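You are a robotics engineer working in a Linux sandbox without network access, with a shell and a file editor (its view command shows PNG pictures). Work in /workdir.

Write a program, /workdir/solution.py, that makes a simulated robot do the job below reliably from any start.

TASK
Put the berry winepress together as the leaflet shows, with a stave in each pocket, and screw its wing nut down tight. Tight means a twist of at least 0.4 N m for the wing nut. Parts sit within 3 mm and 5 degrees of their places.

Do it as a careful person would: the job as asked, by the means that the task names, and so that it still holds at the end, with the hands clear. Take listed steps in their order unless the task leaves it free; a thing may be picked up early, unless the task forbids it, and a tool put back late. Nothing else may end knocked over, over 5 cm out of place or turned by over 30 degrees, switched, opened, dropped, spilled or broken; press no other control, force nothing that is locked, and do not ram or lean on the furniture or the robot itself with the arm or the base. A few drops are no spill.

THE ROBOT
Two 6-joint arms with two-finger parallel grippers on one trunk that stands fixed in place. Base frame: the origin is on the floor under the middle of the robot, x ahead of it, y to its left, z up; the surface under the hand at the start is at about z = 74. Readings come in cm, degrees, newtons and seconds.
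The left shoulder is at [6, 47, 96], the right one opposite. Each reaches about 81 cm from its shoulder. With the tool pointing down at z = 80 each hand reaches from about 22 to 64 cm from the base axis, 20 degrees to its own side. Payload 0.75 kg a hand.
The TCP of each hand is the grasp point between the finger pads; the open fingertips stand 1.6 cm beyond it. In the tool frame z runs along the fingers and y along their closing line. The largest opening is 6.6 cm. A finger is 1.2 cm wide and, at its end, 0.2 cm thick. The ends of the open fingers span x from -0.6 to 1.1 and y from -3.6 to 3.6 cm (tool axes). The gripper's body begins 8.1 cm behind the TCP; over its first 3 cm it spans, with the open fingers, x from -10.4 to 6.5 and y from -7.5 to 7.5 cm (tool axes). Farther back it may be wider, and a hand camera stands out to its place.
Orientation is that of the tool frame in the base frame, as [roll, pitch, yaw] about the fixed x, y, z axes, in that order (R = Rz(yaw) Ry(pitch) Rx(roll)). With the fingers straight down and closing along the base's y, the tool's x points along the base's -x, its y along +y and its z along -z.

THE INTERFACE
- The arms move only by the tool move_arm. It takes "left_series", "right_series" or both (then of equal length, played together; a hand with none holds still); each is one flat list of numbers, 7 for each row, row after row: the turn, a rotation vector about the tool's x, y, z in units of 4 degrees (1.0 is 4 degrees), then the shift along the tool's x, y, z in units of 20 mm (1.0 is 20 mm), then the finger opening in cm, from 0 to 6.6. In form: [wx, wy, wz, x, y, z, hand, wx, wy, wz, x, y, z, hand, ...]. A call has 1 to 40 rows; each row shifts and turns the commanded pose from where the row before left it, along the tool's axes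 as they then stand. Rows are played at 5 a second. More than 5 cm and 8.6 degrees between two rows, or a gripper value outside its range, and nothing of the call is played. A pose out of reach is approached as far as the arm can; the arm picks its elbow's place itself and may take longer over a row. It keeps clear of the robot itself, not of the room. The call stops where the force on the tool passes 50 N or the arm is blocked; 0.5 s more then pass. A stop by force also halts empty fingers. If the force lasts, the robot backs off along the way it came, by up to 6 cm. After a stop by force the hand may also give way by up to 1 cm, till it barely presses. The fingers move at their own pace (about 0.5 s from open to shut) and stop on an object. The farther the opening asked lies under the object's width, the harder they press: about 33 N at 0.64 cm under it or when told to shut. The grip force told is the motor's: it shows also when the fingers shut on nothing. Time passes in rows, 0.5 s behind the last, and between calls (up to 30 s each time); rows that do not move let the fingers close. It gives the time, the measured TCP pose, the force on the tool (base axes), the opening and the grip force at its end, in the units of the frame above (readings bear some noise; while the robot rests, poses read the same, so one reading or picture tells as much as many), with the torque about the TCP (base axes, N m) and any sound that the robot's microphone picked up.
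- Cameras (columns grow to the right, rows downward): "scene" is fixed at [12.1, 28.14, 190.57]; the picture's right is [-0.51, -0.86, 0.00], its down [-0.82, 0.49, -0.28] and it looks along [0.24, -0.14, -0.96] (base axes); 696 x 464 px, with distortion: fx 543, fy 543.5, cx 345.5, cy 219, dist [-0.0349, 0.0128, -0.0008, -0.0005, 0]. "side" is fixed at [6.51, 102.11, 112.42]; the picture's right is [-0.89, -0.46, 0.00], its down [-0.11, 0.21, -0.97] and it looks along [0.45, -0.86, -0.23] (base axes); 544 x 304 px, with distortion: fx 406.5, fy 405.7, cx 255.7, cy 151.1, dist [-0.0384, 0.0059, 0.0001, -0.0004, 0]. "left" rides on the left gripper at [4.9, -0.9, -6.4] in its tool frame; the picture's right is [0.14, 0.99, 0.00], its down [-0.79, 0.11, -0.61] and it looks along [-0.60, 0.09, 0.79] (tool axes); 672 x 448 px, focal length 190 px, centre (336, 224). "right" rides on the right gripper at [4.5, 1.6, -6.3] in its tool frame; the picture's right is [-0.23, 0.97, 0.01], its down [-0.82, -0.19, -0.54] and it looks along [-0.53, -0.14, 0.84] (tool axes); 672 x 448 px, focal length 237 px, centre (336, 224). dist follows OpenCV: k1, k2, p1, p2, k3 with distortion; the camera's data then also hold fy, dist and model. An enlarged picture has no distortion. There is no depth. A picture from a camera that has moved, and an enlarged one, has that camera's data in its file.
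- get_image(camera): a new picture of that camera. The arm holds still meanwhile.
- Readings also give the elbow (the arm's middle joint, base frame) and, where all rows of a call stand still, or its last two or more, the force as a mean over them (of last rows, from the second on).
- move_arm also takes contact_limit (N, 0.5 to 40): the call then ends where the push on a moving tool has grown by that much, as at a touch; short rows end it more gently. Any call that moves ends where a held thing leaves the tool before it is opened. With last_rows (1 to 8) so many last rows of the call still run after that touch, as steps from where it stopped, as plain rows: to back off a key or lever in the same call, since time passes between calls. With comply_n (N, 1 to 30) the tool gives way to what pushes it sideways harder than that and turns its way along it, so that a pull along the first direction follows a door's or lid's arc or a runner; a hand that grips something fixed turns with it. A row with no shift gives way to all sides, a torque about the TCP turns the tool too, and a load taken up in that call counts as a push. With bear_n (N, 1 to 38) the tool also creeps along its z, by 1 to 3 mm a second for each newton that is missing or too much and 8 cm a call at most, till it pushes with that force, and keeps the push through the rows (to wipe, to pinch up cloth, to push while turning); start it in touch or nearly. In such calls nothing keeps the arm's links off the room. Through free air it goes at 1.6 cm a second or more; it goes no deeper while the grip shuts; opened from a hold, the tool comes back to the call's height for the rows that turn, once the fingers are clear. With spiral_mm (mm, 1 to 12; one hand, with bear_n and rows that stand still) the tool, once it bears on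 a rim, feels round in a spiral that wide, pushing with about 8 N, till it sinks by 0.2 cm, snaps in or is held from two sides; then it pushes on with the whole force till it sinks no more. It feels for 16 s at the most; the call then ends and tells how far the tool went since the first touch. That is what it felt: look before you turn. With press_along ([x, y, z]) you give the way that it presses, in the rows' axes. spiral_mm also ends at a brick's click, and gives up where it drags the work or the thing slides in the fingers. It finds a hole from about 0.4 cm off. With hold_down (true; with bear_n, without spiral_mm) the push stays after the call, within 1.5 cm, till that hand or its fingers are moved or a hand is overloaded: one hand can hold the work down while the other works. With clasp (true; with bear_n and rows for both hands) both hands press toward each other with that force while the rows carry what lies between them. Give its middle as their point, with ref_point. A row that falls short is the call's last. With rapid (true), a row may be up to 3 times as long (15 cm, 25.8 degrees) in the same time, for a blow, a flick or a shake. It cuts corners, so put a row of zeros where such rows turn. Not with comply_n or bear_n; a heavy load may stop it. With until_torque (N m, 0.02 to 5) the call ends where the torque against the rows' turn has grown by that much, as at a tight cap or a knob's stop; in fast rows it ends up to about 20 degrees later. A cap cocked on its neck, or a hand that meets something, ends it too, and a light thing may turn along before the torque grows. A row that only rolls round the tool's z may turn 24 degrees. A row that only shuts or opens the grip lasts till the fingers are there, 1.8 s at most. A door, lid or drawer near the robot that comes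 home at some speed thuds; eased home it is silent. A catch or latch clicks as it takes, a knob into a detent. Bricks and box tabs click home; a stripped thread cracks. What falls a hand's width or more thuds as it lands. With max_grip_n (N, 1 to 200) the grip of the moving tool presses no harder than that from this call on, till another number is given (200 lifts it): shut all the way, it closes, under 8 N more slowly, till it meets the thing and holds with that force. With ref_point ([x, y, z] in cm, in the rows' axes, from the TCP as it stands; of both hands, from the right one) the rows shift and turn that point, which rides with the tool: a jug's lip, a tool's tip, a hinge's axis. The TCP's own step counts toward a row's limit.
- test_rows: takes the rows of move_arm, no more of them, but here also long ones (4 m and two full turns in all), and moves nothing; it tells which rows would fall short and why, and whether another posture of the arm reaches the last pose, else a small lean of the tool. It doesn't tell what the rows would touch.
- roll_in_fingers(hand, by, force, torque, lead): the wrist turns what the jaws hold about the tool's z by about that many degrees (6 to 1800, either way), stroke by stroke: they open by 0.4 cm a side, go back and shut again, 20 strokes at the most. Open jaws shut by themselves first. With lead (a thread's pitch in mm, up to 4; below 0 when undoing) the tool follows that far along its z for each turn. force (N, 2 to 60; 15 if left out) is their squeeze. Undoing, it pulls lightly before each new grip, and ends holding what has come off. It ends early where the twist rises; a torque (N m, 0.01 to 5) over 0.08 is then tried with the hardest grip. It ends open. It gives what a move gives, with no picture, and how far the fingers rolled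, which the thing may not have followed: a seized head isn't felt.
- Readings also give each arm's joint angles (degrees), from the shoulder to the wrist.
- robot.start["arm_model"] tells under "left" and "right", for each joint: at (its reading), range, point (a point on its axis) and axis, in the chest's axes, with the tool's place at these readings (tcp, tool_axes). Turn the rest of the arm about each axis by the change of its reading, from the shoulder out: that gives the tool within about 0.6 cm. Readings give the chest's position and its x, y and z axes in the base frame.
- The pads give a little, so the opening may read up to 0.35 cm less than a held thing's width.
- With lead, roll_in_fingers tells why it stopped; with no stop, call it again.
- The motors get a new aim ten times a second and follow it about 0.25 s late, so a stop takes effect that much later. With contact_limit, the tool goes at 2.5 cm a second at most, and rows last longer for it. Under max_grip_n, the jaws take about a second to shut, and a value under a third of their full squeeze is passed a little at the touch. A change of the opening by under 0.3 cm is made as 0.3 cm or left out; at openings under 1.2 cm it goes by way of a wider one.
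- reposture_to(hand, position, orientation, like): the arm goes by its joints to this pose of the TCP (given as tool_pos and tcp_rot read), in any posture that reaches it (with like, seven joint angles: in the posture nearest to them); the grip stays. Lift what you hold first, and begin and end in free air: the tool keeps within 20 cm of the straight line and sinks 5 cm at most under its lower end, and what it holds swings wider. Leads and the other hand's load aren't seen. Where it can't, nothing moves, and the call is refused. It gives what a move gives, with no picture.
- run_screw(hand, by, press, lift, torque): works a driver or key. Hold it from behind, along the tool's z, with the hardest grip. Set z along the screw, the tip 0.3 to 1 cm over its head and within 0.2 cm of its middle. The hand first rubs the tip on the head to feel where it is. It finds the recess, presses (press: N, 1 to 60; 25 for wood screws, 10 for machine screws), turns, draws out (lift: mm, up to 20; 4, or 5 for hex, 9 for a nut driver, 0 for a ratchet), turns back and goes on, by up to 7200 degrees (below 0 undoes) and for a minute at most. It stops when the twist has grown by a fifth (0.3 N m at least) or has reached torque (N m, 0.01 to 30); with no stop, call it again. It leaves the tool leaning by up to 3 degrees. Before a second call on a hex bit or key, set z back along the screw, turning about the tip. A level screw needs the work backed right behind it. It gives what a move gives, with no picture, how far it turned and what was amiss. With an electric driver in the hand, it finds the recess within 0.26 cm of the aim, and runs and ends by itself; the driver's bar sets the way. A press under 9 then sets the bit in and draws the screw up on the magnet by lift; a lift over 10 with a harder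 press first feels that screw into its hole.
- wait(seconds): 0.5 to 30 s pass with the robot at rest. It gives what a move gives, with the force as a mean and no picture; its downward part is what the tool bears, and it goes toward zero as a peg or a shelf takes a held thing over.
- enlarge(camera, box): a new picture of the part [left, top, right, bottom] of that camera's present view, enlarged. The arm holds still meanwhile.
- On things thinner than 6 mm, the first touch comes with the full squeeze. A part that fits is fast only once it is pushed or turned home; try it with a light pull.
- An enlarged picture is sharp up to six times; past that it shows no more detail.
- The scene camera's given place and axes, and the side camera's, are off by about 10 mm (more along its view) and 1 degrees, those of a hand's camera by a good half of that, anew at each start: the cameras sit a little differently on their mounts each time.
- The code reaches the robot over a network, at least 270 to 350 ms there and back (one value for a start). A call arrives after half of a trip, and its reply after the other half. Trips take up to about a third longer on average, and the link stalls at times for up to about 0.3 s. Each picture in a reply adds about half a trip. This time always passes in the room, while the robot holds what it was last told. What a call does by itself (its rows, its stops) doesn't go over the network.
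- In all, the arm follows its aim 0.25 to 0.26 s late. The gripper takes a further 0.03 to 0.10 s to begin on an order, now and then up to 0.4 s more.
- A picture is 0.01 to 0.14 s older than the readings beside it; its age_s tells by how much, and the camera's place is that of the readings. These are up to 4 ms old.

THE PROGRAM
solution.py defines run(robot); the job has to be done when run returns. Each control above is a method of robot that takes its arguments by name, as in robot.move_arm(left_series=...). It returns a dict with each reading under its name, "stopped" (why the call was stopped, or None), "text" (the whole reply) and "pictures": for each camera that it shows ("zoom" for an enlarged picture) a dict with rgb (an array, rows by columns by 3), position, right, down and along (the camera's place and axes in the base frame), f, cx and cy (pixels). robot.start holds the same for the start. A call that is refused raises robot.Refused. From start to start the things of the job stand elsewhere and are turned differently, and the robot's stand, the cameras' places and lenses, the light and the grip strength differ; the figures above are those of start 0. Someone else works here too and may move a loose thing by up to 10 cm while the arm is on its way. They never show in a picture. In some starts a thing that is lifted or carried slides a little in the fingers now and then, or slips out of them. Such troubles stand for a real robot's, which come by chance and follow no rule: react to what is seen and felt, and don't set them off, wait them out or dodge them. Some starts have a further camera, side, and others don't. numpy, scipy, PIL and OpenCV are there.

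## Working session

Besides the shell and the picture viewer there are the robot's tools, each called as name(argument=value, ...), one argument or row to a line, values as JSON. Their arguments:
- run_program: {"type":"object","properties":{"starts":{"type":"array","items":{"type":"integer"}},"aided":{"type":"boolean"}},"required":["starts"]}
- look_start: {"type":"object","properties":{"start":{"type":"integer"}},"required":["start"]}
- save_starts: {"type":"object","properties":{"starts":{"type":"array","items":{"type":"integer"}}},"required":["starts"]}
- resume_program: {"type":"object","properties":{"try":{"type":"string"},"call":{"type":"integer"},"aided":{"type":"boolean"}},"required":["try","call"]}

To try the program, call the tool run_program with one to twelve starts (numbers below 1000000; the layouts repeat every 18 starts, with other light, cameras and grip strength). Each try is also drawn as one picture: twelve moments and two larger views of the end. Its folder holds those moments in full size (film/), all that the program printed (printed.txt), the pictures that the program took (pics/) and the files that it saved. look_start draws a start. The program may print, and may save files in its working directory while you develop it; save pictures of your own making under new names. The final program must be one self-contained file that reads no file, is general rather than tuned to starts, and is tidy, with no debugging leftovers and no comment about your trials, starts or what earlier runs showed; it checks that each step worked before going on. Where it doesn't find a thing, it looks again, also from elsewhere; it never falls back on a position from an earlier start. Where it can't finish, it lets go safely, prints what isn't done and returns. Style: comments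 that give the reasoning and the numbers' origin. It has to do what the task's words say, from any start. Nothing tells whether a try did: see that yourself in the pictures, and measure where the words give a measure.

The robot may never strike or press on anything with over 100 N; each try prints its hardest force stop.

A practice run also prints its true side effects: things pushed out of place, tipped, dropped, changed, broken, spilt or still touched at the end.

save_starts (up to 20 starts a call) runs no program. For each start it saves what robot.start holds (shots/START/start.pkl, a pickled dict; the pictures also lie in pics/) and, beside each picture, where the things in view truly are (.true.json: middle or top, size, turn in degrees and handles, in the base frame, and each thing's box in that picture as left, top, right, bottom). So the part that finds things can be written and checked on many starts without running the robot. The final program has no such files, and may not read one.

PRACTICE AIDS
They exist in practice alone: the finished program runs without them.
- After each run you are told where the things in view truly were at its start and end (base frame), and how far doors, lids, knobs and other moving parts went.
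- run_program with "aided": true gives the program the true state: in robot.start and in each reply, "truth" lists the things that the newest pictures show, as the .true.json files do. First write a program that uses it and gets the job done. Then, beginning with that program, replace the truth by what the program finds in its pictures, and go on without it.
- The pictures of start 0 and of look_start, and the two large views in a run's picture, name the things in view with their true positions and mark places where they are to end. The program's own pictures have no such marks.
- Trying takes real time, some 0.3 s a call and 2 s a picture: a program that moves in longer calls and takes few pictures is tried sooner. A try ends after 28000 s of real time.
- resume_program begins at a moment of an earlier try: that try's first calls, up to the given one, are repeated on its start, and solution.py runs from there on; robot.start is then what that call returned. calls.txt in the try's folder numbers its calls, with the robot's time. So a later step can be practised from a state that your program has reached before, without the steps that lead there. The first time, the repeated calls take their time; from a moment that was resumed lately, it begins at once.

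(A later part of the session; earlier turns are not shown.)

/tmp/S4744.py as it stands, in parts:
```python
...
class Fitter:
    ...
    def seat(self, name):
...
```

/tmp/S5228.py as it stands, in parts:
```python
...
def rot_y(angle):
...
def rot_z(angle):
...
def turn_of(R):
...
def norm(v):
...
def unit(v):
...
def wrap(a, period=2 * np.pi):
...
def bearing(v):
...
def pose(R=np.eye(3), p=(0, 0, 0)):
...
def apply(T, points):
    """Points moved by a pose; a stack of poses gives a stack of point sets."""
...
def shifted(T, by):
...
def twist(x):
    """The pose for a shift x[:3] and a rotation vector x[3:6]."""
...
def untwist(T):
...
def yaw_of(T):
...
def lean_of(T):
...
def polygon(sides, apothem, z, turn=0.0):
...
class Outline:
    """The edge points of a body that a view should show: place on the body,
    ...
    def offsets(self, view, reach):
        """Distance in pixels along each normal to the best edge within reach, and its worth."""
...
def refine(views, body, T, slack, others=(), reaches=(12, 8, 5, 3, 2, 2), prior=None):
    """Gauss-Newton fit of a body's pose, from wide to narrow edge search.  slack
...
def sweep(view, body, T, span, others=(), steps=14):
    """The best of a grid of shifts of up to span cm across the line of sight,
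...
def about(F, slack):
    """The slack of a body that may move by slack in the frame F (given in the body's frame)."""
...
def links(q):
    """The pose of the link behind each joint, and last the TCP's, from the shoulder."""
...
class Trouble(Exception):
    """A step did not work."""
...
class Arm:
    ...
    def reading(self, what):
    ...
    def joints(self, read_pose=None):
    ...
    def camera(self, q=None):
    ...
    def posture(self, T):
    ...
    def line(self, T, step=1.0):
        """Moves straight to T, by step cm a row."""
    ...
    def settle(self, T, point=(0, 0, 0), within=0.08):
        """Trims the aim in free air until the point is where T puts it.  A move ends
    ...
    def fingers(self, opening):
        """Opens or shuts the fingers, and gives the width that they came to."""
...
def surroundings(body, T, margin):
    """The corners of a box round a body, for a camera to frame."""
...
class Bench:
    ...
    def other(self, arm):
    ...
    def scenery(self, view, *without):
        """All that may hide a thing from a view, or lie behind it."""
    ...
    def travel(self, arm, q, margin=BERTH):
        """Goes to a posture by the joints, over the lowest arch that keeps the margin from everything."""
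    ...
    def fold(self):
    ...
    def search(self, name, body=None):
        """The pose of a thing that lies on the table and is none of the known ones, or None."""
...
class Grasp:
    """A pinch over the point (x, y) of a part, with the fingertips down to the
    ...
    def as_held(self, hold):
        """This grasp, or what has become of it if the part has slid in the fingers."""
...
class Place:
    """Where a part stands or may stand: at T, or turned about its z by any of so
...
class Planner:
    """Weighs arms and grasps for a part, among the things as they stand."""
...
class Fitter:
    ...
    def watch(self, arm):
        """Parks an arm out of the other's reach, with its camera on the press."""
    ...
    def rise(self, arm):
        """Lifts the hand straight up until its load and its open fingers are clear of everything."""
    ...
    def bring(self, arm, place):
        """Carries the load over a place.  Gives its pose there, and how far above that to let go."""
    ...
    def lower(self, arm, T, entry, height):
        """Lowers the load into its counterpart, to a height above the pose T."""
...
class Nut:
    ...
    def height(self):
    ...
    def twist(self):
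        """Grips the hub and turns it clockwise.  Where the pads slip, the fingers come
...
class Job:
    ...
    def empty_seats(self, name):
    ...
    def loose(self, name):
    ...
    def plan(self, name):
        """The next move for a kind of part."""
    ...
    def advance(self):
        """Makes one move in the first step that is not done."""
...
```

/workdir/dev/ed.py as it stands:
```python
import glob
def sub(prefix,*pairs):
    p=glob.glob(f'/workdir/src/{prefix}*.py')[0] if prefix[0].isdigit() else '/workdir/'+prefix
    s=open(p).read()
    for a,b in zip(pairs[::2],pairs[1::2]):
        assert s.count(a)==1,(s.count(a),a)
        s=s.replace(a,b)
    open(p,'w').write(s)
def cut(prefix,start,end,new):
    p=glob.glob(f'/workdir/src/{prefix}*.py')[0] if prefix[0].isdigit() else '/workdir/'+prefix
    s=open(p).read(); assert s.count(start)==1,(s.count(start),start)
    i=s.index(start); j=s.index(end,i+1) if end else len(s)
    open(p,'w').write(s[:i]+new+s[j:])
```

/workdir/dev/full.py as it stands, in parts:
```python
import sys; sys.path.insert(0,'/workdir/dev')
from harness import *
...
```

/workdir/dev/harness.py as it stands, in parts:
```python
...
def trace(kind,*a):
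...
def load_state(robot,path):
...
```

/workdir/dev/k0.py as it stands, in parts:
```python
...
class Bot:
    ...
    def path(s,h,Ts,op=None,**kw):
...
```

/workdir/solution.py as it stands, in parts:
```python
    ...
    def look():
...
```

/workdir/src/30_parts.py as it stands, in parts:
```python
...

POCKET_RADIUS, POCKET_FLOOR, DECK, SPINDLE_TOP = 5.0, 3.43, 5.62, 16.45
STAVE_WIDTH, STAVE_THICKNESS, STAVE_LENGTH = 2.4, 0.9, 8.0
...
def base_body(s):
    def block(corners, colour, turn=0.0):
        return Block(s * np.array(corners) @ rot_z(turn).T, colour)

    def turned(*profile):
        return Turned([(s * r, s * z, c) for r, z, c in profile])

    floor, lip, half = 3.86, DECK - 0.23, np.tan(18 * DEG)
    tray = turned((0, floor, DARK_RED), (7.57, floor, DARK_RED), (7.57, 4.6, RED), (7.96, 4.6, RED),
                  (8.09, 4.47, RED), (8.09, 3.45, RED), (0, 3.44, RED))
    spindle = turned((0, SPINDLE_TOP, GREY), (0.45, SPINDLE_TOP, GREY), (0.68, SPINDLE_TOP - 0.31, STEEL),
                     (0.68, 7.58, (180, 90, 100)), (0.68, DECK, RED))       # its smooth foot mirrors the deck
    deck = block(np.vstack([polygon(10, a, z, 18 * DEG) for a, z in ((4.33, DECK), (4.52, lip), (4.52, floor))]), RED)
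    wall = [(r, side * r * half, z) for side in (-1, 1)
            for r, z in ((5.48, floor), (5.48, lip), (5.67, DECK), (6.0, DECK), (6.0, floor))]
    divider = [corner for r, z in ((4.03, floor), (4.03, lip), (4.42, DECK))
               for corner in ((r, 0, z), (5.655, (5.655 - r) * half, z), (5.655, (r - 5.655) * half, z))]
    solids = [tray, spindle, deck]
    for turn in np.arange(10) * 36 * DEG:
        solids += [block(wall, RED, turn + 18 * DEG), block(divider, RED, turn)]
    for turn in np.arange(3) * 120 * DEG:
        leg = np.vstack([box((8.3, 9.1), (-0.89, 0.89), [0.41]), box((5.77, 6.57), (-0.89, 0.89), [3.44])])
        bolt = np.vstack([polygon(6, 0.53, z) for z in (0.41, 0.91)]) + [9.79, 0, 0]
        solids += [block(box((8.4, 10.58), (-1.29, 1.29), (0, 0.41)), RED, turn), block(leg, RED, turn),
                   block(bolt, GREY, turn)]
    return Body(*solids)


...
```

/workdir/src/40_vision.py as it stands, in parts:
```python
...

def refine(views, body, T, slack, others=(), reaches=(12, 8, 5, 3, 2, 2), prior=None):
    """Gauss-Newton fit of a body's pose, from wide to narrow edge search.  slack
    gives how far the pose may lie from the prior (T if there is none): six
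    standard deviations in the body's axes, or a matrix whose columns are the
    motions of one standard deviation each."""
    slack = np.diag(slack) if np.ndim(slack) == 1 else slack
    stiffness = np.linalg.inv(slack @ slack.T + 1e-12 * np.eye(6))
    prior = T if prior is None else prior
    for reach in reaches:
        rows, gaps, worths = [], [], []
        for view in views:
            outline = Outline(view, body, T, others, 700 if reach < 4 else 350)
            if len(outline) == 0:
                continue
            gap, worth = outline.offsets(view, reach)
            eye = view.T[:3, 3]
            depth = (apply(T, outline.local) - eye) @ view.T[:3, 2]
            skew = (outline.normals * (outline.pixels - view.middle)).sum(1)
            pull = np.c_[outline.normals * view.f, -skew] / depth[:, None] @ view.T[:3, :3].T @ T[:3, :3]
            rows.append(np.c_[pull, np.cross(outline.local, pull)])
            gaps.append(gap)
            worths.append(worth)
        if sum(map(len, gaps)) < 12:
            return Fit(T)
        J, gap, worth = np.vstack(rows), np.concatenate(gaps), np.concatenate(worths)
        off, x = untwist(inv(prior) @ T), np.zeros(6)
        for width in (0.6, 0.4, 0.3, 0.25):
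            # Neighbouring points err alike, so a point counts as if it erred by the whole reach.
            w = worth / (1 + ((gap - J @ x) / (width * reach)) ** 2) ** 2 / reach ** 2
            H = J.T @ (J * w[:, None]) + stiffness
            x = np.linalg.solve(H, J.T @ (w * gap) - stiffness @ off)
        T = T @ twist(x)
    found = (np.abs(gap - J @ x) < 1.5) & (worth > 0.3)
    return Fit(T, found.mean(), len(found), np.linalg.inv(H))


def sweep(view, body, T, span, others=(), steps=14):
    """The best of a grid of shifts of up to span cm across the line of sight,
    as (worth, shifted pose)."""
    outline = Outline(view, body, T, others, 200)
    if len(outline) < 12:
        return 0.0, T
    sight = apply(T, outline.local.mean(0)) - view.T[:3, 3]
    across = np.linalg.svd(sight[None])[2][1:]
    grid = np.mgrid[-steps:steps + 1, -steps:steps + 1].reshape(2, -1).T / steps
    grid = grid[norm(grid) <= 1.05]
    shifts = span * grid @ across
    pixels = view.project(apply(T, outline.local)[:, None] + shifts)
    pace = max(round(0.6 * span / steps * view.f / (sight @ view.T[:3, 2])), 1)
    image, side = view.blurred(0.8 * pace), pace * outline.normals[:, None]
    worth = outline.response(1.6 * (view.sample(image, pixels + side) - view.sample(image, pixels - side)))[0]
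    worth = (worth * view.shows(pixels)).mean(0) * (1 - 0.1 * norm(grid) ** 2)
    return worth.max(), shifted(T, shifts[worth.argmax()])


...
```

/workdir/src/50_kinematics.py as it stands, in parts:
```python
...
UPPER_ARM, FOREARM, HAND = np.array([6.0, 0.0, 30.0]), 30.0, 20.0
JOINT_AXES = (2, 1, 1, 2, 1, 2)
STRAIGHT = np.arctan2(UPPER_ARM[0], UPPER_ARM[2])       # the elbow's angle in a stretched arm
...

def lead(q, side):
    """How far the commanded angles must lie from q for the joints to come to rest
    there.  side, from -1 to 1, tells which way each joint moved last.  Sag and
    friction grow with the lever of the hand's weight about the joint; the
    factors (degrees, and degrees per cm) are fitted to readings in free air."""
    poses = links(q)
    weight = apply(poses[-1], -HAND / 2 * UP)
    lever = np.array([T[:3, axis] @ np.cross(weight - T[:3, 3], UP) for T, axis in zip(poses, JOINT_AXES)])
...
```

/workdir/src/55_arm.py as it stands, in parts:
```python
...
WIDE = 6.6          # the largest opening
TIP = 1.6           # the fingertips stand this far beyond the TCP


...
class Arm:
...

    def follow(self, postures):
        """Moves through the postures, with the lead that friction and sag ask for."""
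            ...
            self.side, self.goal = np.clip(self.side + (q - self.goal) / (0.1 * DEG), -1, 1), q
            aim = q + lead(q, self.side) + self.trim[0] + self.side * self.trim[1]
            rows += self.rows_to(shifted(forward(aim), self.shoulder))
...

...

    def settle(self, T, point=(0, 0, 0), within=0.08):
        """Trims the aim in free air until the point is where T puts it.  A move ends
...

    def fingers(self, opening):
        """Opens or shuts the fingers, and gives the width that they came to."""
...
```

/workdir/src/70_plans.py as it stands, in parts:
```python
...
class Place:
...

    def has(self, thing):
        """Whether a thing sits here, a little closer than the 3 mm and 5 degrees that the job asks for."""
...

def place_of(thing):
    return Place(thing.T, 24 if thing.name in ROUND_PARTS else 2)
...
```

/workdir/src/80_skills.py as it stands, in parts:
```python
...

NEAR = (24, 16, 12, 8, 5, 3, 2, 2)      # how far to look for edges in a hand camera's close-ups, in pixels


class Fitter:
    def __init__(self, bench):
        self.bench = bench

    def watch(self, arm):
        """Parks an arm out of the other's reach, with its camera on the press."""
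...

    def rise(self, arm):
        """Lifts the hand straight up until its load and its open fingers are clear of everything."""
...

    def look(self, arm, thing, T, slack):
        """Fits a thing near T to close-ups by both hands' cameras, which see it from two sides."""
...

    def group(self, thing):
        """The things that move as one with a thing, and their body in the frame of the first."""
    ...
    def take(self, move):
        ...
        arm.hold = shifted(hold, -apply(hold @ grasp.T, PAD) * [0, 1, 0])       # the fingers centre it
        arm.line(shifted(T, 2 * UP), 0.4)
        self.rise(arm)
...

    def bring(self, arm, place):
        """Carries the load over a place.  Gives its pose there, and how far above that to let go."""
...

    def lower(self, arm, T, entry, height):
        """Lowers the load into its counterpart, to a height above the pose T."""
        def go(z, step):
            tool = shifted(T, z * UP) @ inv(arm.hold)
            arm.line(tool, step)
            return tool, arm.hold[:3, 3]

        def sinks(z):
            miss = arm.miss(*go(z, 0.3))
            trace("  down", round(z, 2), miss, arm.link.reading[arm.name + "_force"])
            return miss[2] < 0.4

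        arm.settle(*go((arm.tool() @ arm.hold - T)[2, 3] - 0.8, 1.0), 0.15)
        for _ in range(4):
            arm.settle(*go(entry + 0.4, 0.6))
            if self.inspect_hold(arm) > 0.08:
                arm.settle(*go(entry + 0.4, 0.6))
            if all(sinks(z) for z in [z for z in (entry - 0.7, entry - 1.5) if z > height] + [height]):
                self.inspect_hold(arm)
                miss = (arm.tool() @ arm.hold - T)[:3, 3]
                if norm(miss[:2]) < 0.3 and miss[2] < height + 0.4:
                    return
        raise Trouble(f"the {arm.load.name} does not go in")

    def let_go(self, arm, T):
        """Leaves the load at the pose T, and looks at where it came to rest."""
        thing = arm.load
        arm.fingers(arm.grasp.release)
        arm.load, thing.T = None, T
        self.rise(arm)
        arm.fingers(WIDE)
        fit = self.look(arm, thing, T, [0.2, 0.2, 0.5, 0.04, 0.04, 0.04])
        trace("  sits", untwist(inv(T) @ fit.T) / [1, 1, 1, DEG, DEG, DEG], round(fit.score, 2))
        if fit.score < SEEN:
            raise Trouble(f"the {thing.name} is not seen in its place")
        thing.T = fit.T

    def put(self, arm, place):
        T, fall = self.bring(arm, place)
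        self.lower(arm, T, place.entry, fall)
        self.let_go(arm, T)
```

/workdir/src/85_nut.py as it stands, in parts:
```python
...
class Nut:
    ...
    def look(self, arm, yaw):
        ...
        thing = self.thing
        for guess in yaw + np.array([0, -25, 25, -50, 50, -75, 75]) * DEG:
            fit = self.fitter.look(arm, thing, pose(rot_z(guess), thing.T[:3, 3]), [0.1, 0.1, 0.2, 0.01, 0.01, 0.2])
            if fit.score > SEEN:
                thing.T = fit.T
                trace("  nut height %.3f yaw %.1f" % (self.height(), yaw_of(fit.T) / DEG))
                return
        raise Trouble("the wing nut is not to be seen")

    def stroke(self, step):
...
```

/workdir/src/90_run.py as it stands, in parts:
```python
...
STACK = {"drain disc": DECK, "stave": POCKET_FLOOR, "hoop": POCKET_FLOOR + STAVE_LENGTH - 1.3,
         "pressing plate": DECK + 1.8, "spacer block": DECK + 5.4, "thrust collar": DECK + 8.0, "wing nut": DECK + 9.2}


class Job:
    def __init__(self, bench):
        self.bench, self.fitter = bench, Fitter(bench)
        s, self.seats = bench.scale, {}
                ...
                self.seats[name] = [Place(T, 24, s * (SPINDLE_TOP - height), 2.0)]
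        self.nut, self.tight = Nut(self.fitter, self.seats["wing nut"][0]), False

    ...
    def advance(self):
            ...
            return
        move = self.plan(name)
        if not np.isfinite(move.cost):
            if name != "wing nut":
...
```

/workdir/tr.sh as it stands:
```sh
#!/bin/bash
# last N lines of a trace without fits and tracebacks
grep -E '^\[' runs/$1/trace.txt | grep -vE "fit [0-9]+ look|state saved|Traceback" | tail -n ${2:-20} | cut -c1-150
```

View /workdir/start0/pics/000_scene.png

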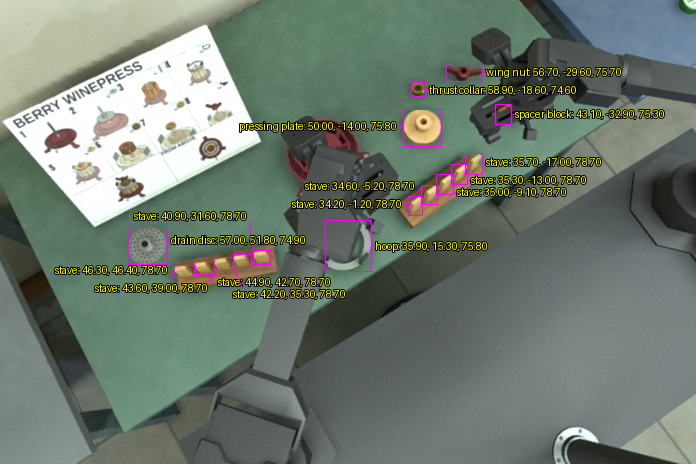

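```bash
cd /workdir; cat shots/5/pics/000_scene.true.json | python -c "
import json,sys
d=json.load(sys.stdin)
for t in d['things']: print({k:v for k,v in t.items() if k!='box'})" | cut -c1-260
```

```text
{'name': 'stave', 'centre': [42.0, 32.0, 79.4], 'size': [2.5, 0.9, 8.2], 'yaw': 58.0, 'tilt': 0, 'foot_top_z': [75.3, 83.5]}
{'name': 'stave', 'centre': [39.9, 28.5, 79.4], 'size': [2.5, 0.9, 8.2], 'yaw': 58.0, 'tilt': 0, 'foot_top_z': [75.3, 83.5]}
{'name': 'stave', 'centre': [37.7, 25.0, 79.4], 'size': [2.5, 0.9, 8.2], 'yaw': 58.0, 'tilt': 0, 'foot_top_z': [75.3, 83.5]}
{'name': 'stave', 'centre': [35.5, 21.5, 79.4], 'size': [2.5, 0.9, 8.2], 'yaw': 58.0, 'tilt': 0, 'foot_top_z': [75.3, 83.5]}
{'name': 'stave', 'centre': [33.4, 18.0, 79.4], 'size': [2.5, 0.9, 8.2], 'yaw': 59.0, 'tilt': 0, 'foot_top_z': [75.3, 83.5]}
{'name': 'stave', 'centre': [44.6, -13.3, 79.4], 'size': [2.5, 0.9, 8.2], 'yaw': 71.0, 'tilt': 0, 'foot_top_z': [75.3, 83.5]}
{'name': 'stave', 'centre': [43.1, -17.1, 79.4], 'size': [2.5, 0.9, 8.2], 'yaw': 70.0, 'tilt': 0, 'foot_top_z': [75.3, 83.5]}
{'name': 'stave', 'centre': [41.7, -21.0, 79.4], 'size': [2.5, 0.9, 8.2], 'yaw': 73.0, 'tilt': 0, 'foot_top_z': [75.3, 83.5]}
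{'name': 'stave', 'centre': [40.3, -24.8, 79.4], 'size': [2.5, 0.9, 8.2], 'yaw': 70.0, 'tilt': 0, 'foot_top_z': [75.3, 83.5]}
{'name': 'stave', 'centre': [38.8, -28.7, 79.4], 'size': [2.5, 0.9, 8.2], 'yaw': -113.0, 'tilt': 0, 'foot_top_z': [75.3, 83.5]}
{'name': 'drain disc', 'centre': [43.6, 46.8, 75.4], 'size': [8.6, 8.6, 1.9], 'yaw': -24.0, 'tilt': 0, 'foot_top_z': [74.4, 76.3]}
{'name': 'pressing plate', 'centre': [54.0, -42.3, 76.3], 'size': [8.9, 8.9, 3.7], 'yaw': 171.0, 'tilt': 0, 'foot_top_z': [74.4, 78.1]}
{'name': 'spacer block', 'centre': [43.0, -44.0, 75.8], 'size': [5.4, 5.4, 2.7], 'yaw': -61.0, 'tilt': 0, 'foot_top_z': [74.4, 77.1]}
{'name': 'thrust collar', 'centre': [62.3, -40.8, 75.1], 'size': [3.3, 3.3, 1.2], 'yaw': 28.0, 'tilt': 0, 'foot_top_z': [74.4, 75.7]}
{'name': 'hoop', 'centre': [31.5, 0.8, 76.3], 'size': [12.7, 12.7, 3.7], 'yaw': -76.0, 'tilt': 0, 'foot_top_z': [74.4, 78.1]}
{'name': 'wing nut', 'centre': [65.6, -10.6, 76.2], 'size': [8.6, 3.1, 3.5], 'yaw': -43.0, 'tilt': 0, 'foot_top_z': [74.4, 77.9]}
```

```bash
cd /workdir && cat > /tmp/e1.py <<'EOF'
import sys; sys.path.insert(0,'/workdir/dev')
from ed import *
cut('50','def lead(q, side):',None,'''def levers(q, point):
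    """The lever about each joint of an upward force at a point of the tool frame."""
    poses = links(q)
    point = apply(poses[-1], point)
    return np.array([T[:3, axis] @ np.cross(point - T[:3, 3], UP) for T, axis in zip(poses, JOINT_AXES)])


def lead(q, side, push=0.0):
    """How far the commanded angles must lie from q for the joints to come to rest
    there, with the fingertips bearing down with push newtons.  side, from -1 to 1,
    tells which way each joint moved last.  Sag and friction grow with the lever of
    the hand's weight; their factors (degrees per cm, and degrees) are fitted to
    readings in free air, those of the give (degrees per N m) to pushes."""
    lever = levers(q, -HAND / 2 * UP)
    sag = lever * [0, 0.028, 0.013, 0.05, 0.02, 0]
    friction = np.abs(lever) * [0, 0.011, 0.008, 0.02, 0, 0] + [0.14, 0.45, 0.15, 0.07, 0.16, 0.12]
    give = push * levers(q, TIP * UP) / 100 * [0.3, 0.1, 0.1, 0.4, 0.4, 3]
    return (sag + side * friction - give) * DEG
''')
sub('50','JOINT_AXES = (2','TIP = 1.6           # the fingertips stand this far beyond the TCP\nJOINT_AXES = (2')
sub('55','TIP = 1.6           # the fingertips stand this far beyond the TCP\n','',
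 'def follow(self, postures):','def follow(self, postures, push=0.0):',
 'lead(q, self.side) +','lead(q, self.side, push) +')
cut('55','    def settle(self','    def fingers','''    def settle(self, T, point=(0, 0, 0), within=0.16):
        """Trims the aim in free air until the point is where T puts it.  Misses of up
        to 0.2 cm are mostly the scatter of a move, and hardly count toward the trim."""
        for _ in range(5):
            miss = norm(self.miss(T, point) * [1, 1, 0.5])
            trace("miss", self.miss(T, point))
            if miss < within:
                break
            if miss > 1:
                raise Trouble(f"something is in the {self.name} hand's way")
            share = max(0.6 * (1 - (0.16 / miss) ** 2), 0.15)
            self.trim += share / 2 * (self.goal - self.joints()) * [np.ones(6), self.side]
            self.follow([self.goal])

''')
cut('40','def refine(','def sweep(','''def refine(views, body, T, slack, others=(), reaches=(12, 8, 5, 3, 2, 2), prior=None):
    """Gauss-Newton fit of a body's pose, from wide to narrow edge search.  slack
    gives how far the pose may lie from the prior (T if there is none): six
    standard deviations in the body's axes, or a matrix whose columns are the
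    motions of one standard deviation each.  Each view may also be displaced by
    the 0.04 cm that a calibrated camera's place still errs."""
    slack = np.diag(slack) if np.ndim(slack) == 1 else slack
    stiffness = np.eye(6 + 3 * len(views)) / 0.04 ** 2
    stiffness[:6, :6] = np.linalg.inv(slack @ slack.T + 1e-12 * np.eye(6))
    prior, displaced = T if prior is None else prior, np.zeros((len(views), 3))
    for reach in reaches:
        rows, gaps, worths = [], [], []
        for view, shift, own in zip(views, displaced, np.eye(len(views))):
            outline = Outline(view, body, T @ pose(p=shift), others, 700 if reach < 4 else 350)
            if len(outline) == 0:
                continue
            gap, worth = outline.offsets(view, reach)
            eye = view.T[:3, 3]
            depth = (apply(T, outline.local) - eye) @ view.T[:3, 2]
            skew = (outline.normals * (outline.pixels - view.middle)).sum(1)
            pull = np.c_[outline.normals * view.f, -skew] / depth[:, None] @ view.T[:3, :3].T @ T[:3, :3]
            rows.append(np.c_[pull, np.cross(outline.local, pull), np.kron(own, pull)])
            gaps.append(gap)
            worths.append(worth)
        if sum(map(len, gaps)) < 12:
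            return Fit(T)
        J, gap, worth = np.vstack(rows), np.concatenate(gaps), np.concatenate(worths)
        off, x = np.r_[untwist(inv(prior) @ T), displaced.ravel()], np.zeros(len(stiffness))
        for width in (0.6, 0.4, 0.3, 0.25):
            # Neighbouring points err alike, so a point counts as if it erred by the whole reach.
            w = worth / (1 + ((gap - J @ x) / (width * reach)) ** 2) ** 2 / reach ** 2
            H = J.T @ (J * w[:, None]) + stiffness
            x = np.linalg.solve(H, J.T @ (w * gap) - stiffness @ off)
        T, displaced = T @ twist(x), displaced + x[6:].reshape(-1, 3)
    found = (np.abs(gap - J @ x) < 1.5) & (worth > 0.3)
    return Fit(T, found.mean(), len(found), np.linalg.inv(H)[:6, :6])


''')
EOF
python /tmp/e1.py; grep -E "fit [0-9]+ look" runs/027_start0/trace.txt | tail -8; ./tr.sh 027_start0 22; sed -n 1,12p dev/t_fits.py
```

```text
[314]   fit 70 look stave 0.72 80 [50.34  7.09 77.6 ] yaw -71.0 lean 0.1 sd [0.1  0.06 0.05]
[319]   fit 71 look stave 0.67 127 [50.32  7.04 77.61] yaw -70.3 lean 0.3 sd [0.07 0.05 0.03]
[329]   fit 73 look stave 0.66 155 [50.2   9.56 87.26] yaw -107.3 lean 2.9 sd [0.2  0.02 0.05]
[332]   fit 74 look stave 0.69 147 [50.2   9.96 87.47] yaw -106.2 lean 0.1 sd [0.2  0.02 0.05]
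[338]   fit 75 look stave 0.63 115 [50.18 10.18 80.04] yaw -106.2 lean 0.6 sd [0.23 0.03 0.06]
[348]   fit 76 look stave 0.60 113 [50.29 10.17 80.21] yaw -105.8 lean 0.6 sd [0.27 0.03 0.06]
[353]   fit 77 look stave 0.68 116 [50.22 10.21 80.19] yaw -105.7 lean 0.2 sd [0.2  0.02 0.05]
[357]   fit 78 look stave 0.67 117 [50.2  10.14 79.99] yaw -106.3 lean 0.1 sd [0.19 0.03 0.05]
[321]   fit 72 take ? 0.55 188 [34.81 -9.35 74.15] yaw 94.7 lean 0.1 sd [0.08 0.04 0.09]
[321]   moved by [ 0.05  0.02  0.01 -0.    0.   -0.  ]
[324]    settle 2 [ 0.03 -0.02  0.22] [ 0.06 -0.03  0.19]
[324]   gripped 0.77 0.89 [-0.    0.01  0.14]
[326]   travel left crowding 0.1 (9, 21)
[329]   slid [-0.06  0.02  0.18  0.51 -3.01  0.5 ] 0.66
[329]   travel left crowding 0.0 (9, 7)
[332]   slid [-0.14 -0.01 -0.19  0.04 -0.26 -0.01] 0.69
[332]   over place: lift 9.5 fall 0.09
[338]    settle 4 [ 0.01 -0.07  0.07] [ 0.01 -0.01 -0.14]
[338]   slid [-0.03 -0.03 -0.03  0.19  0.49 -0.24] 0.63
[342]    settle 3 [ 0.01  0.07 -0.22] [-0.05 -0.02 -0.05]
[342]   down 1.46 [ 0.11 -0.19  0.86] [5.1, -3.2, 9.4]
[348]    settle 4 [-0.06 -0.07 -0.12] [0.03 0.02 0.08]
[348]   slid [-0.02  0.02  0.01 -0.26  0.54 -0.31] 0.6
[349]   down 1.46 [ 0.14 -0.15  0.85] [4.8, -2.3, 8.9]
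[353]    settle 2 [ 0.1   0.05 -0.  ] [0.02 0.06 0.06]
[353]   slid [ 0.01 -0.   -0.01  0.01  0.2  -0.35] 0.68
[354]   down 1.46 [-0.11 -0.33  0.53] [2.8, -2.5, 6.0]
[357]    settle 1 [-0.03  0.04 -0.1 ] [-0.03  0.04 -0.1 ]
[357]   slid [ 0.03  0.01  0.03  0.11 -0.16  0.29] 0.67
[358]   down 1.46 [ 0.05 -0.29  0.64] [4.2, -3.8, 7.2]
from dv import *
import glob,collections
res=collections.defaultdict(list)
for run in sys.argv[1:]:
    for f in sorted(glob.glob(f'/workdir/runs/{run}/fits/*.pkl')):
        d=loadfit(run,int(f[-7:-4])); body=kit_bodies(d['s'])[d['name']]
        others=[(stave_body(d['s']),T) if len(b.solids)==1 and getattr(b.solids[0],'colour',0)==(230,180,108) else (b,T) for b,T in d['others']]
        fit=refine(d['views'],body,d['T'],[.3,.3,.3,.02,.02,.02],others,(8,5,3,2,2))
        wrong=refine(d['views'],body,shifted(d['T'],[1.3,1.5,0]),[.05,.05,.05,.005,.005,.02],others,(5,3,2,2))
        res[d['tag'],d['name']].append((fit.score,wrong.score,norm(apply(fit.T,body.centre)-apply(d['T'],body.centre))))
for k,v in res.items(): v=np.array(v); print(k,len(v),'score',v[:,0].min().round(2),v[:,0].mean().round(2),'wrong',v[:,1].max().round(2),'moved',np.median(v[:,2]).round(3))
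```

```bash
cd /workdir && ./tr.sh 027_start5 28; echo; ./tr.sh 029_start5 30
```

```text
[431]   down 0.75 [0.03 0.05 0.13] [1.3, 2.7, 4.6]
[432]   down 0.49 [0.02 0.02 0.1 ] [2.0, 3.4, 5.6]
[434]   slid [-0.03 -0.02 -0.02 -0.06  0.38  0.01] 0.67
[439]   sits [ 0.01 -0.03  0.05  0.03 -0.35 -0.05] 0.83
[439] PLAN hoop 0 1.6 left (0, 24, 0, 0.5, 0) 
[445]   fit 93 take hoop 0.65 313 [31.53  0.61 74.64] yaw 14.4 lean 0.0 sd [0.04 0.02 0.04]
[445]   moved by [-0.03  0.02 -0.06  0.   -0.   -0.  ]
[448]    settle 2 [0.06 0.   0.13] [ 0.   -0.    0.15]
[448]   gripped 0.57 0.51 [-0.02  0.03  0.11]
[450]   travel left crowding 0.1 (9, 25)
[453]   slid [-0.07  0.   -0.08 -0.37 -0.22  0.2 ] 0.47
[453]   over place: lift 8.1 fall 0.00
[461]    settle 6 [-0.1   0.01 -0.66] [ 0.05 -0.02 -0.12]
[461]   slid [ 0.    0.01 -0.01 -0.25 -0.   -0.08] 0.52
[462]   down 0.64 [ 0.03 -0.01  0.24] [0.7, 0.2, 5.5]
[463]   down 0.0 [ 0.07 -0.12  0.77] [1.5, -4.6, 13.5]
[471]    settle 6 [-0.07  0.01  0.08] [-0.01  0.04  0.09]
[471]   slid [-0.01 -0.04  0.    0.03 -0.    0.03] 0.51
[472]   down 0.64 [ 0.05 -0.09  0.24] [4.4, -4.6, 5.9]
[473]   down 0.0 [ 0.13 -0.18  0.79] [1.3, -4.4, 10.5]
[478]    settle 3 [ 0.   -0.02 -0.18] [-0.01 -0.01  0.04]
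[478]   slid [ 0.01  0.02 -0.01  0.06  0.07  0.05] 0.52
[479]   down 0.64 [-0.02 -0.01  0.04] [1.5, -2.3, 3.7]
[480]   down 0.0 [ 0.08 -0.11  0.6 ] [-0.4, -1.3, 11.2]
[483]    settle 1 [ 0.02 -0.04 -0.  ] [ 0.02 -0.04 -0.  ]
[483]   slid [-0.01  0.   -0.01  0.21 -0.1  -0.06] 0.52
[484]   down 0.64 [ 0.03 -0.02  0.02] [-0.2, -0.2, 4.1]
[485]   down 0.0 [ 0.09 -0.11  0.56] [-8.0, 8.5, 7.0]

[446] sits [-0.21 -0.2   0.39  1.3  -1.79 -0.21] 0.7008426966292135 [([84.9, 89.2], 2)] [([77.9, 86.2], 0), ([77.9, 86.2], 1)]
[449] 180 0.8 [ 0.11 -0.05  0.19] [1.6, -2.1, 7.0]
[453] sits [-0.13 -0.11  0.07 -0.03 -0.44  0.41] 0.6450471698113207 [([84.8, 88.7], 1)] [([77.9, 86.2], 0), ([77.9, 86.2], 0)]
[453] skip 0
[456] 135 0.8 [ 0.13 -0.15 -0.01] [5.2, -4.2, 15.0]
[460] sits [-0.08 -0.14  0.03  0.22 -0.1   0.5 ] 0.6985815602836879 [([84.8, 88.6], 0)] [([77.9, 86.2], 0), ([77.9, 86.2], 0)]
[463] 180 1.8 [ 0.25 -0.29 -0.02] [0.3, -1.5, 20.3]
[467] sits [ 0.05 -0.12  0.03  0.18 -0.06  2.84] 0.7375886524822695 [([84.8, 88.6], 0)] [([77.9, 86.2], 0), ([77.9, 86.2], 0)]
[467] skip 0
[470] 45 2.5 [ 0.66 -0.31 -0.  ] [7.7, -7.3, 20.4]
[474] sits [ 0.04  0.01  0.02  0.31 -0.05  2.15] 0.5737483085250338 [([84.8, 88.6], 0)] [([77.9, 86.2], 0), ([77.9, 86.2], 0)]
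[477] 225 2.5 [ 0.29 -0.56 -0.01] [6.4, -8.9, 20.3]
[481] sits [ 0.09 -0.14  0.03  0.24 -0.04  0.55] 0.7016706443914081 [([84.8, 88.6], 0)] [([77.9, 86.2], 0), ([77.9, 86.2], 0)]
```

```bash
cd /workdir && cat > /tmp/e2.py <<'EOF'
import sys; sys.path.insert(0,'/workdir/dev')
from ed import *
sub('80','''in pixels

''','''in pixels

# Places of the left hand from which its camera watches the other's work: one out of
# that one's reach, and two that see the press some 30 degrees farther round.
POSTS = np.array([(30, 42, 106), (54, 46, 102), (24, 20, 108)])

''')
cut('80','    def watch(self','    def rise','''    def watch(self, arm, post=POSTS[0]):
        """Parks an arm with its camera on the press."""
        place = post * np.sign(arm.shoulder)
        sight = apply(self.bench.base.T, 12 * UP) - place
        tilt = np.arctan2(norm(sight[:2]), -sight[2]) - 5 * DEG
        q = np.clip(arm.posture(pose(rot_z(bearing(sight)) @ rot_y(np.pi - tilt), place)), LOWEST, HIGHEST)
        worker = apply(self.bench.other(arm).tool(), np.outer([0, -HAND], UP))
        if norm(q - arm.goal) > 0.05 and norm(worker - place).min() > 26:      # each hand is 13 cm round
            self.bench.travel(arm, q, 3)
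            arm.fingers(WIDE)

''')
cut('80','    def look(self','    def group','''    def look(self, arm, thing, guesses, slack):
        """Fits a thing to close-ups by both hands' cameras, which see it from two sides.
        Each guess is tried with a wide and a narrow search, as the wide one may
        take an edge for its near neighbour."""
        views = [camera.view(surroundings(thing.body, guesses[0], 1.5)) for camera in (arm, self.bench.other(arm))]
        others, best = self.bench.scenery(views[0], thing), Fit(guesses[0])
        for T in guesses:
            fits = [refine(views, thing.body, T, slack, others, reaches) for reaches in (NEAR, NEAR[-3:])]
            best = max(best, *fits, key=lambda fit: fit.score)
            if best.score > FOUND:
                break
        trace("fit", "look", views, thing.body, best, others)
        return best

''')
cut('80','''        arm.line(shifted(T, 2 * UP), 0.4)''','    def bring(','''        # A part may lie with its edge under the tray, and must come out sideways.
        points = apply(inv(bench.base.T) @ thing.T, thing.body.points) / bench.scale
        under = TRAY_RADIUS + 0.4 - norm(points[:, :2]).min()
        if under > 0 and points[:, 2].min() < 1:
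            T = shifted(T, under * unit((thing.T - bench.base.T)[:3, 3]) + 0.15 * UP)
            arm.line(T, 0.3)
        arm.line(shifted(T, 2 * UP), 0.4)
        self.rise(arm)
        return True

    def inspect_hold(self, arm, posts=()):
        """Measures how the load sits in the fingers, from further posts too while its
        foot is unsure.  Gives how far that was from where it was thought to be."""
        tool, foot = arm.tool(), arm.hold[:3, 3]
        slack = about(inv(arm.hold) @ pose(p=PAD), [0.4, 0.1, 0.4, 0.04, 0.1, 0.04])
        swings = pose(rot_y(np.array([0, -15, 15, -30, 30, -45, 45]) * DEG), PAD) @ pose(p=-PAD)
        fit = self.look(arm, arm.load, tool @ swings @ arm.hold, slack)
        for post in posts:
            if fit.spread[:2].max() > 0.11:     # a third of what the chamfers take in
                self.watch(self.bench.other(arm), post)
                fit = min(fit, self.look(arm, arm.load, [fit.T], slack), key=lambda fit: fit.spread[:2].max())
        trace("  slid", untwist(pose(p=-PAD) @ inv(tool) @ fit.T @ inv(arm.hold) @ pose(p=PAD)) / [1, 1, 1, DEG, DEG, DEG], round(fit.score, 2), fit.spread[:3])
        if fit.score < 0.2:
            raise Trouble(f"the {arm.load.name} is not seen in the fingers")
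        arm.hold = inv(tool) @ fit.T
        arm.grasp = arm.grasp.as_held(arm.hold)
        return norm(arm.hold[:3, 3] - foot)

''')
cut('80','    def lower(',None,'''    def lower(self, arm, T, entry, height):
        """Lowers the load into its counterpart, to a height above the pose T."""
        def go(z, step):
            tool = shifted(T, z * UP) @ inv(arm.hold)
            arm.line(tool, step)
            return tool, arm.hold[:3, 3]

        def foot():
            return (arm.tool() @ arm.hold - T)[:3, 3]

        for _ in range(4):
            aim = entry + 0.5
            arm.settle(*go(aim + 0.8, 0.8), 0.3)
            arm.settle(*go(aim, 0.3))
            if self.inspect_hold(arm, POSTS[1:] if entry else ()) > 0.1:
                arm.settle(*go(aim, 0.3))
            # Sliding freely, the arm lags by 0.5 cm at most.  At 0.8 cm it presses with some 9 N.
            while foot()[2] > height + 0.15 and foot()[2] - aim < 0.8:
                aim -= min(foot()[2] - height, 1.6)
                go(aim, 0.12 if foot()[2] > entry else 0.3)
                trace("  down", round(aim, 2), foot(), arm.reading("force"))
            if foot()[2] - aim > 0.4:
                go(foot()[2], 1)        # or the hand would spring down as it lets go
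            self.inspect_hold(arm)
            if norm(foot()[:2]) < 0.4 and foot()[2] < np.clip(entry - 0.35, 0.3, height + 2):
                return
        raise Trouble(f"the {arm.load.name} does not go in")

    def check(self, arm, thing, T):
        """Lifts the hand off a thing that should be at the pose T, and looks at where it is."""
        thing.T = T
        self.rise(arm)
        arm.fingers(WIDE)
        fit = self.look(arm, thing, shifted(T, np.outer([0, 1, 2], UP)), [0.2, 0.2, 0.5, 0.04, 0.04, 0.04])
        trace("  sits", untwist(inv(T) @ fit.T) / [1, 1, 1, DEG, DEG, DEG], round(fit.score, 2))
        if fit.score < SEEN:
            raise Trouble(f"the {thing.name} is not seen in its place")
        thing.T = fit.T

    def let_go(self, arm, T):
        thing = arm.load
        arm.fingers(arm.grasp.release)
        arm.load = None
        self.check(arm, thing, T)

    def put(self, arm, place):
        T, fall = self.bring(arm, place)
        self.lower(arm, T, place.entry, fall)
        self.let_go(arm, T)

    def press(self, thing, T, spots):
        """With shut fingers, presses a thing home to the pose T, on the highest of its
        spots that a hand gets at.  The fingers also drag that spot to where it belongs."""
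        bench, options = self.bench, []
        grasps = [Grasp(0.4 * UP, 0, tilt * DEG, 0, 0, 0, 0) for tilt in TILTS[2:7]]
        planner = Planner(bench, thing, bench.arms, grasps)
        for here, home in zip(apply(thing.T, spots), apply(T, spots)):
            access = planner.access(Place(pose(p=here), 24), True)
            options += [(cost + grasps[g].cost - 12 * (here - home)[2], bench.arms[a], access.pose[a, g] @ grasps[g].T,
                         access.lift[a, g], home - here) for (a, g), cost in np.ndenumerate(access.cost)]
        cost, arm, tool, lift, way = min(options, key=lambda option: option[0])
        trace("PRESS", thing.name, arm.name, round(cost, 1), apply(inv(T) @ tool, PAD), way)
        if not np.isfinite(cost):
            raise Trouble(f"no hand can press the {thing.name} home")
        self.watch(bench.other(arm))
        arm.opening = 0
        bench.travel(arm, arm.posture(shifted(tool, lift * UP)))
        arm.line(tool, 0.6)
        arm.settle(tool, PAD)
        tool = shifted(arm.tool(), -0.4 * UP)
        for push, share in ((3, 0), (8, 0), (13, 0.5), (13, 1), (0, 1)):     # the hoop goes home under 7 to 15 N
            arm.follow([arm.posture(shifted(tool, share * way))], push)
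            trace("  pressed", push, arm.miss(tool, PAD), arm.reading("force"))
        self.check(arm, thing, T)
''')
sub('30','POCKET_RADIUS, POCKET_FLOOR, DECK, SPINDLE_TOP = 5.0, 3.43, 5.62, 16.45','TRAY_RADIUS, POCKET_RADIUS, POCKET_FLOOR, DECK, SPINDLE_TOP = 8.09, 5.0, 3.43, 5.62, 16.45',
 '(8.09, 4.47, RED), (8.09, 3.45, RED)','(TRAY_RADIUS, 4.47, RED), (TRAY_RADIUS, 3.45, RED)')
cut('70','    def has(self','def place_of','''    def holds(self, thing):
        """Whether a thing has entered its counterpart here, home or not."""
        if thing.T is None:
            return False
        off = (thing.T - self.T)[:3, 3]
        return norm(off[:2]) < 0.6 and -0.5 < off[2] < self.entry - 0.1 and lean_of(thing.T) < 8 * DEG

    def has(self, thing):
        """Whether a thing sits here, well within the 3 mm and 5 degrees that the job asks for."""
        return (self.holds(thing) and norm((thing.T - self.T)[:3, 3]) < 0.23 and lean_of(thing.T) < 4 * DEG
                and (thing.name != "hoop" or abs(wrap(yaw_of(inv(self.T) @ thing.T), np.pi)) < 3.5 * DEG))


''')
sub('85','''        for guess in yaw + np.array([0, -25, 25, -50, 50, -75, 75]) * DEG:
            fit = self.fitter.look(arm, thing, pose(rot_z(guess), thing.T[:3, 3]), [0.1, 0.1, 0.2, 0.01, 0.01, 0.2])
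            if fit.score > SEEN:
                thing.T = fit.T
                trace("  nut height %.3f yaw %.1f" % (self.height(), yaw_of(fit.T) / DEG))
                return
        raise Trouble("the wing nut is not to be seen")
''','''        guesses = pose(rot_z(yaw + np.array([0, -25, 25, -50, 50, -75, 75]) * DEG), thing.T[:3, 3])
        fit = self.fitter.look(arm, thing, guesses, [0.1, 0.1, 0.2, 0.01, 0.01, 0.2])
        if fit.score < SEEN:
            raise Trouble("the wing nut is not to be seen")
        thing.T = fit.T
        trace("  nut height %.3f yaw %.1f" % (self.height(), yaw_of(fit.T) / DEG), round(fit.score, 2))
''')
sub('90','''        move = self.plan(name)
        if not np.isfinite''','''        for seat, thing in product(self.empty_seats(name), self.loose(name)):
            if seat.holds(thing) and self.presses < 5:
                self.presses += 1
                T = min(seat.poses[seat.costs == 0], key=lambda T: norm(turn_of(inv(T) @ thing.T)))
                return self.fitter.press(thing, T, self.bench.scale * polygon(16, *TOPS[name]))
        move, self.presses = self.plan(name), 0
        if not np.isfinite''','''self.nut, self.tight = Nut(self.fitter, self.seats["wing nut"][0]), False''','''self.nut, self.tight, self.presses = Nut(self.fitter, self.seats["wing nut"][0]), False, 0''',
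'''DECK + 9.2}
''','''DECK + 9.2}

# The radius and height at which each part can be pressed down.
TOPS = {"drain disc": (2.8, 0.27), "stave": (0, STAVE_LENGTH), "hoop": (5.3, 1.6), "pressing plate": (3.0, 1.4),
        "spacer block": (2.1, 2.6), "thrust collar": (1.4, 1.2)}
''')
EOF
python /tmp/e2.py; cat > dev/resume.py <<'EOF'
import sys; sys.path.insert(0,'/workdir/dev')
from harness import *
@guarded
def run(robot):
    load_state(robot,'/workdir/runs/RUN/states/CALL.pkl'); J=Job(H.bench)
    for _ in range(60):
        if not J.tight: J.advance()
    H.bench.fold()
EOF
cat > res.sh <<'EOF'
#!/bin/bash
sed "s/RUN/$1/; s/CALL/$2/" ${3:-dev/resume.py} > solution.py
EOF
chmod +x res.sh; ./res.sh 027_start5 439; python -c "import solution"
```

```text
(no output)
```

resume_program(
  try="027_start5",
  call=439,
  aided=true,
)

```text
start 5: the program ran to its end; ended at 1282 s after 135 calls; force stops 0; side effects: none; picture: runs/030_start5/film.png
truly, at the start (base frame, cm): stave middle [42.0, 32.0, 79.4], turned 58.0 degrees; stave middle [39.9, 28.5, 79.4], turned 58.0 degrees; stave middle [37.7, 25.0, 79.4], turned 58.0 degrees; stave middle [35.5, 21.5, 79.4], turned 58.0 degrees; stave middle [33.4, 18.0, 79.4], turned 59.0 degrees; stave middle [44.6, -13.3, 79.4], turned 71.0 degrees; stave middle [43.1, -17.1, 79.4], turned 70.0 degrees; stave middle [41.7, -21.0, 79.4], turned 73.0 degrees; stave middle [40.3, -24.8, 79.4], turned 70.0 degrees; stave middle [38.8, -28.7, 79.4], turned -113.0 degrees; drain disc middle [43.6, 46.8, 75.4], turned -24.0 degrees; pressing plate middle [54.0, -42.3, 76.3], turned 171.0 degrees; spacer block middle [43.0, -44.0, 75.8], turned -61.0 degrees; thrust collar middle [62.3, -40.8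, 75.1], turned 28.0 degrees; hoop middle [31.5, 0.8, 76.3], turned -76.0 degrees; wing nut middle [65.6, -10.6, 76.2], turned -43.0 degrees
truly, at the end (base frame, cm): stave middle [43.3, -1.1, 82.1], turned 103.0 degrees; stave middle [53.4, 1.2, 82.1], turned 103.0 degrees; stave middle [48.8, 5.3, 82.1], turned -5.0 degrees; stave middle [51.8, 4.0, 82.1], turned -41.0 degrees; stave middle [45.0, -3.8, 82.1], turned -41.0 degrees; stave middle [47.9, -5.0, 82.1], turned -4.0 degrees; stave middle [43.7, 2.1, 82.1], turned 67.0 degrees; stave middle [50.9, -4.2, 82.1], turned 31.0 degrees; stave middle [53.0, -1.9, 82.1], turned -113.0 degrees; stave middle [45.8, 4.4, 82.1], turned 31.0 degrees; drain disc middle [48.4, 0.1, 81.1], turned 32.0 degrees; pressing plate middle [48.3, 0.1, 83.9], turned -44.0 degrees; spacer block middle [48.3, 0.2, 87.1], turned 84.0 degrees; thrust collar middle [57.7, -32.8, 75.1], turned 24.0 degrees; hoop middle [48.2, 0.2, 86.7], turned -95.0 degrees; wing nut middle [65.6, -10.6, 76.2], turned -43.0 degrees
EXC ile "/tmp/S5465.py", line 1394, in sight
    raise Trouble(f"the {thing.name} is not where it was")
dv.Trouble: the thrust collar is not where it was
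```

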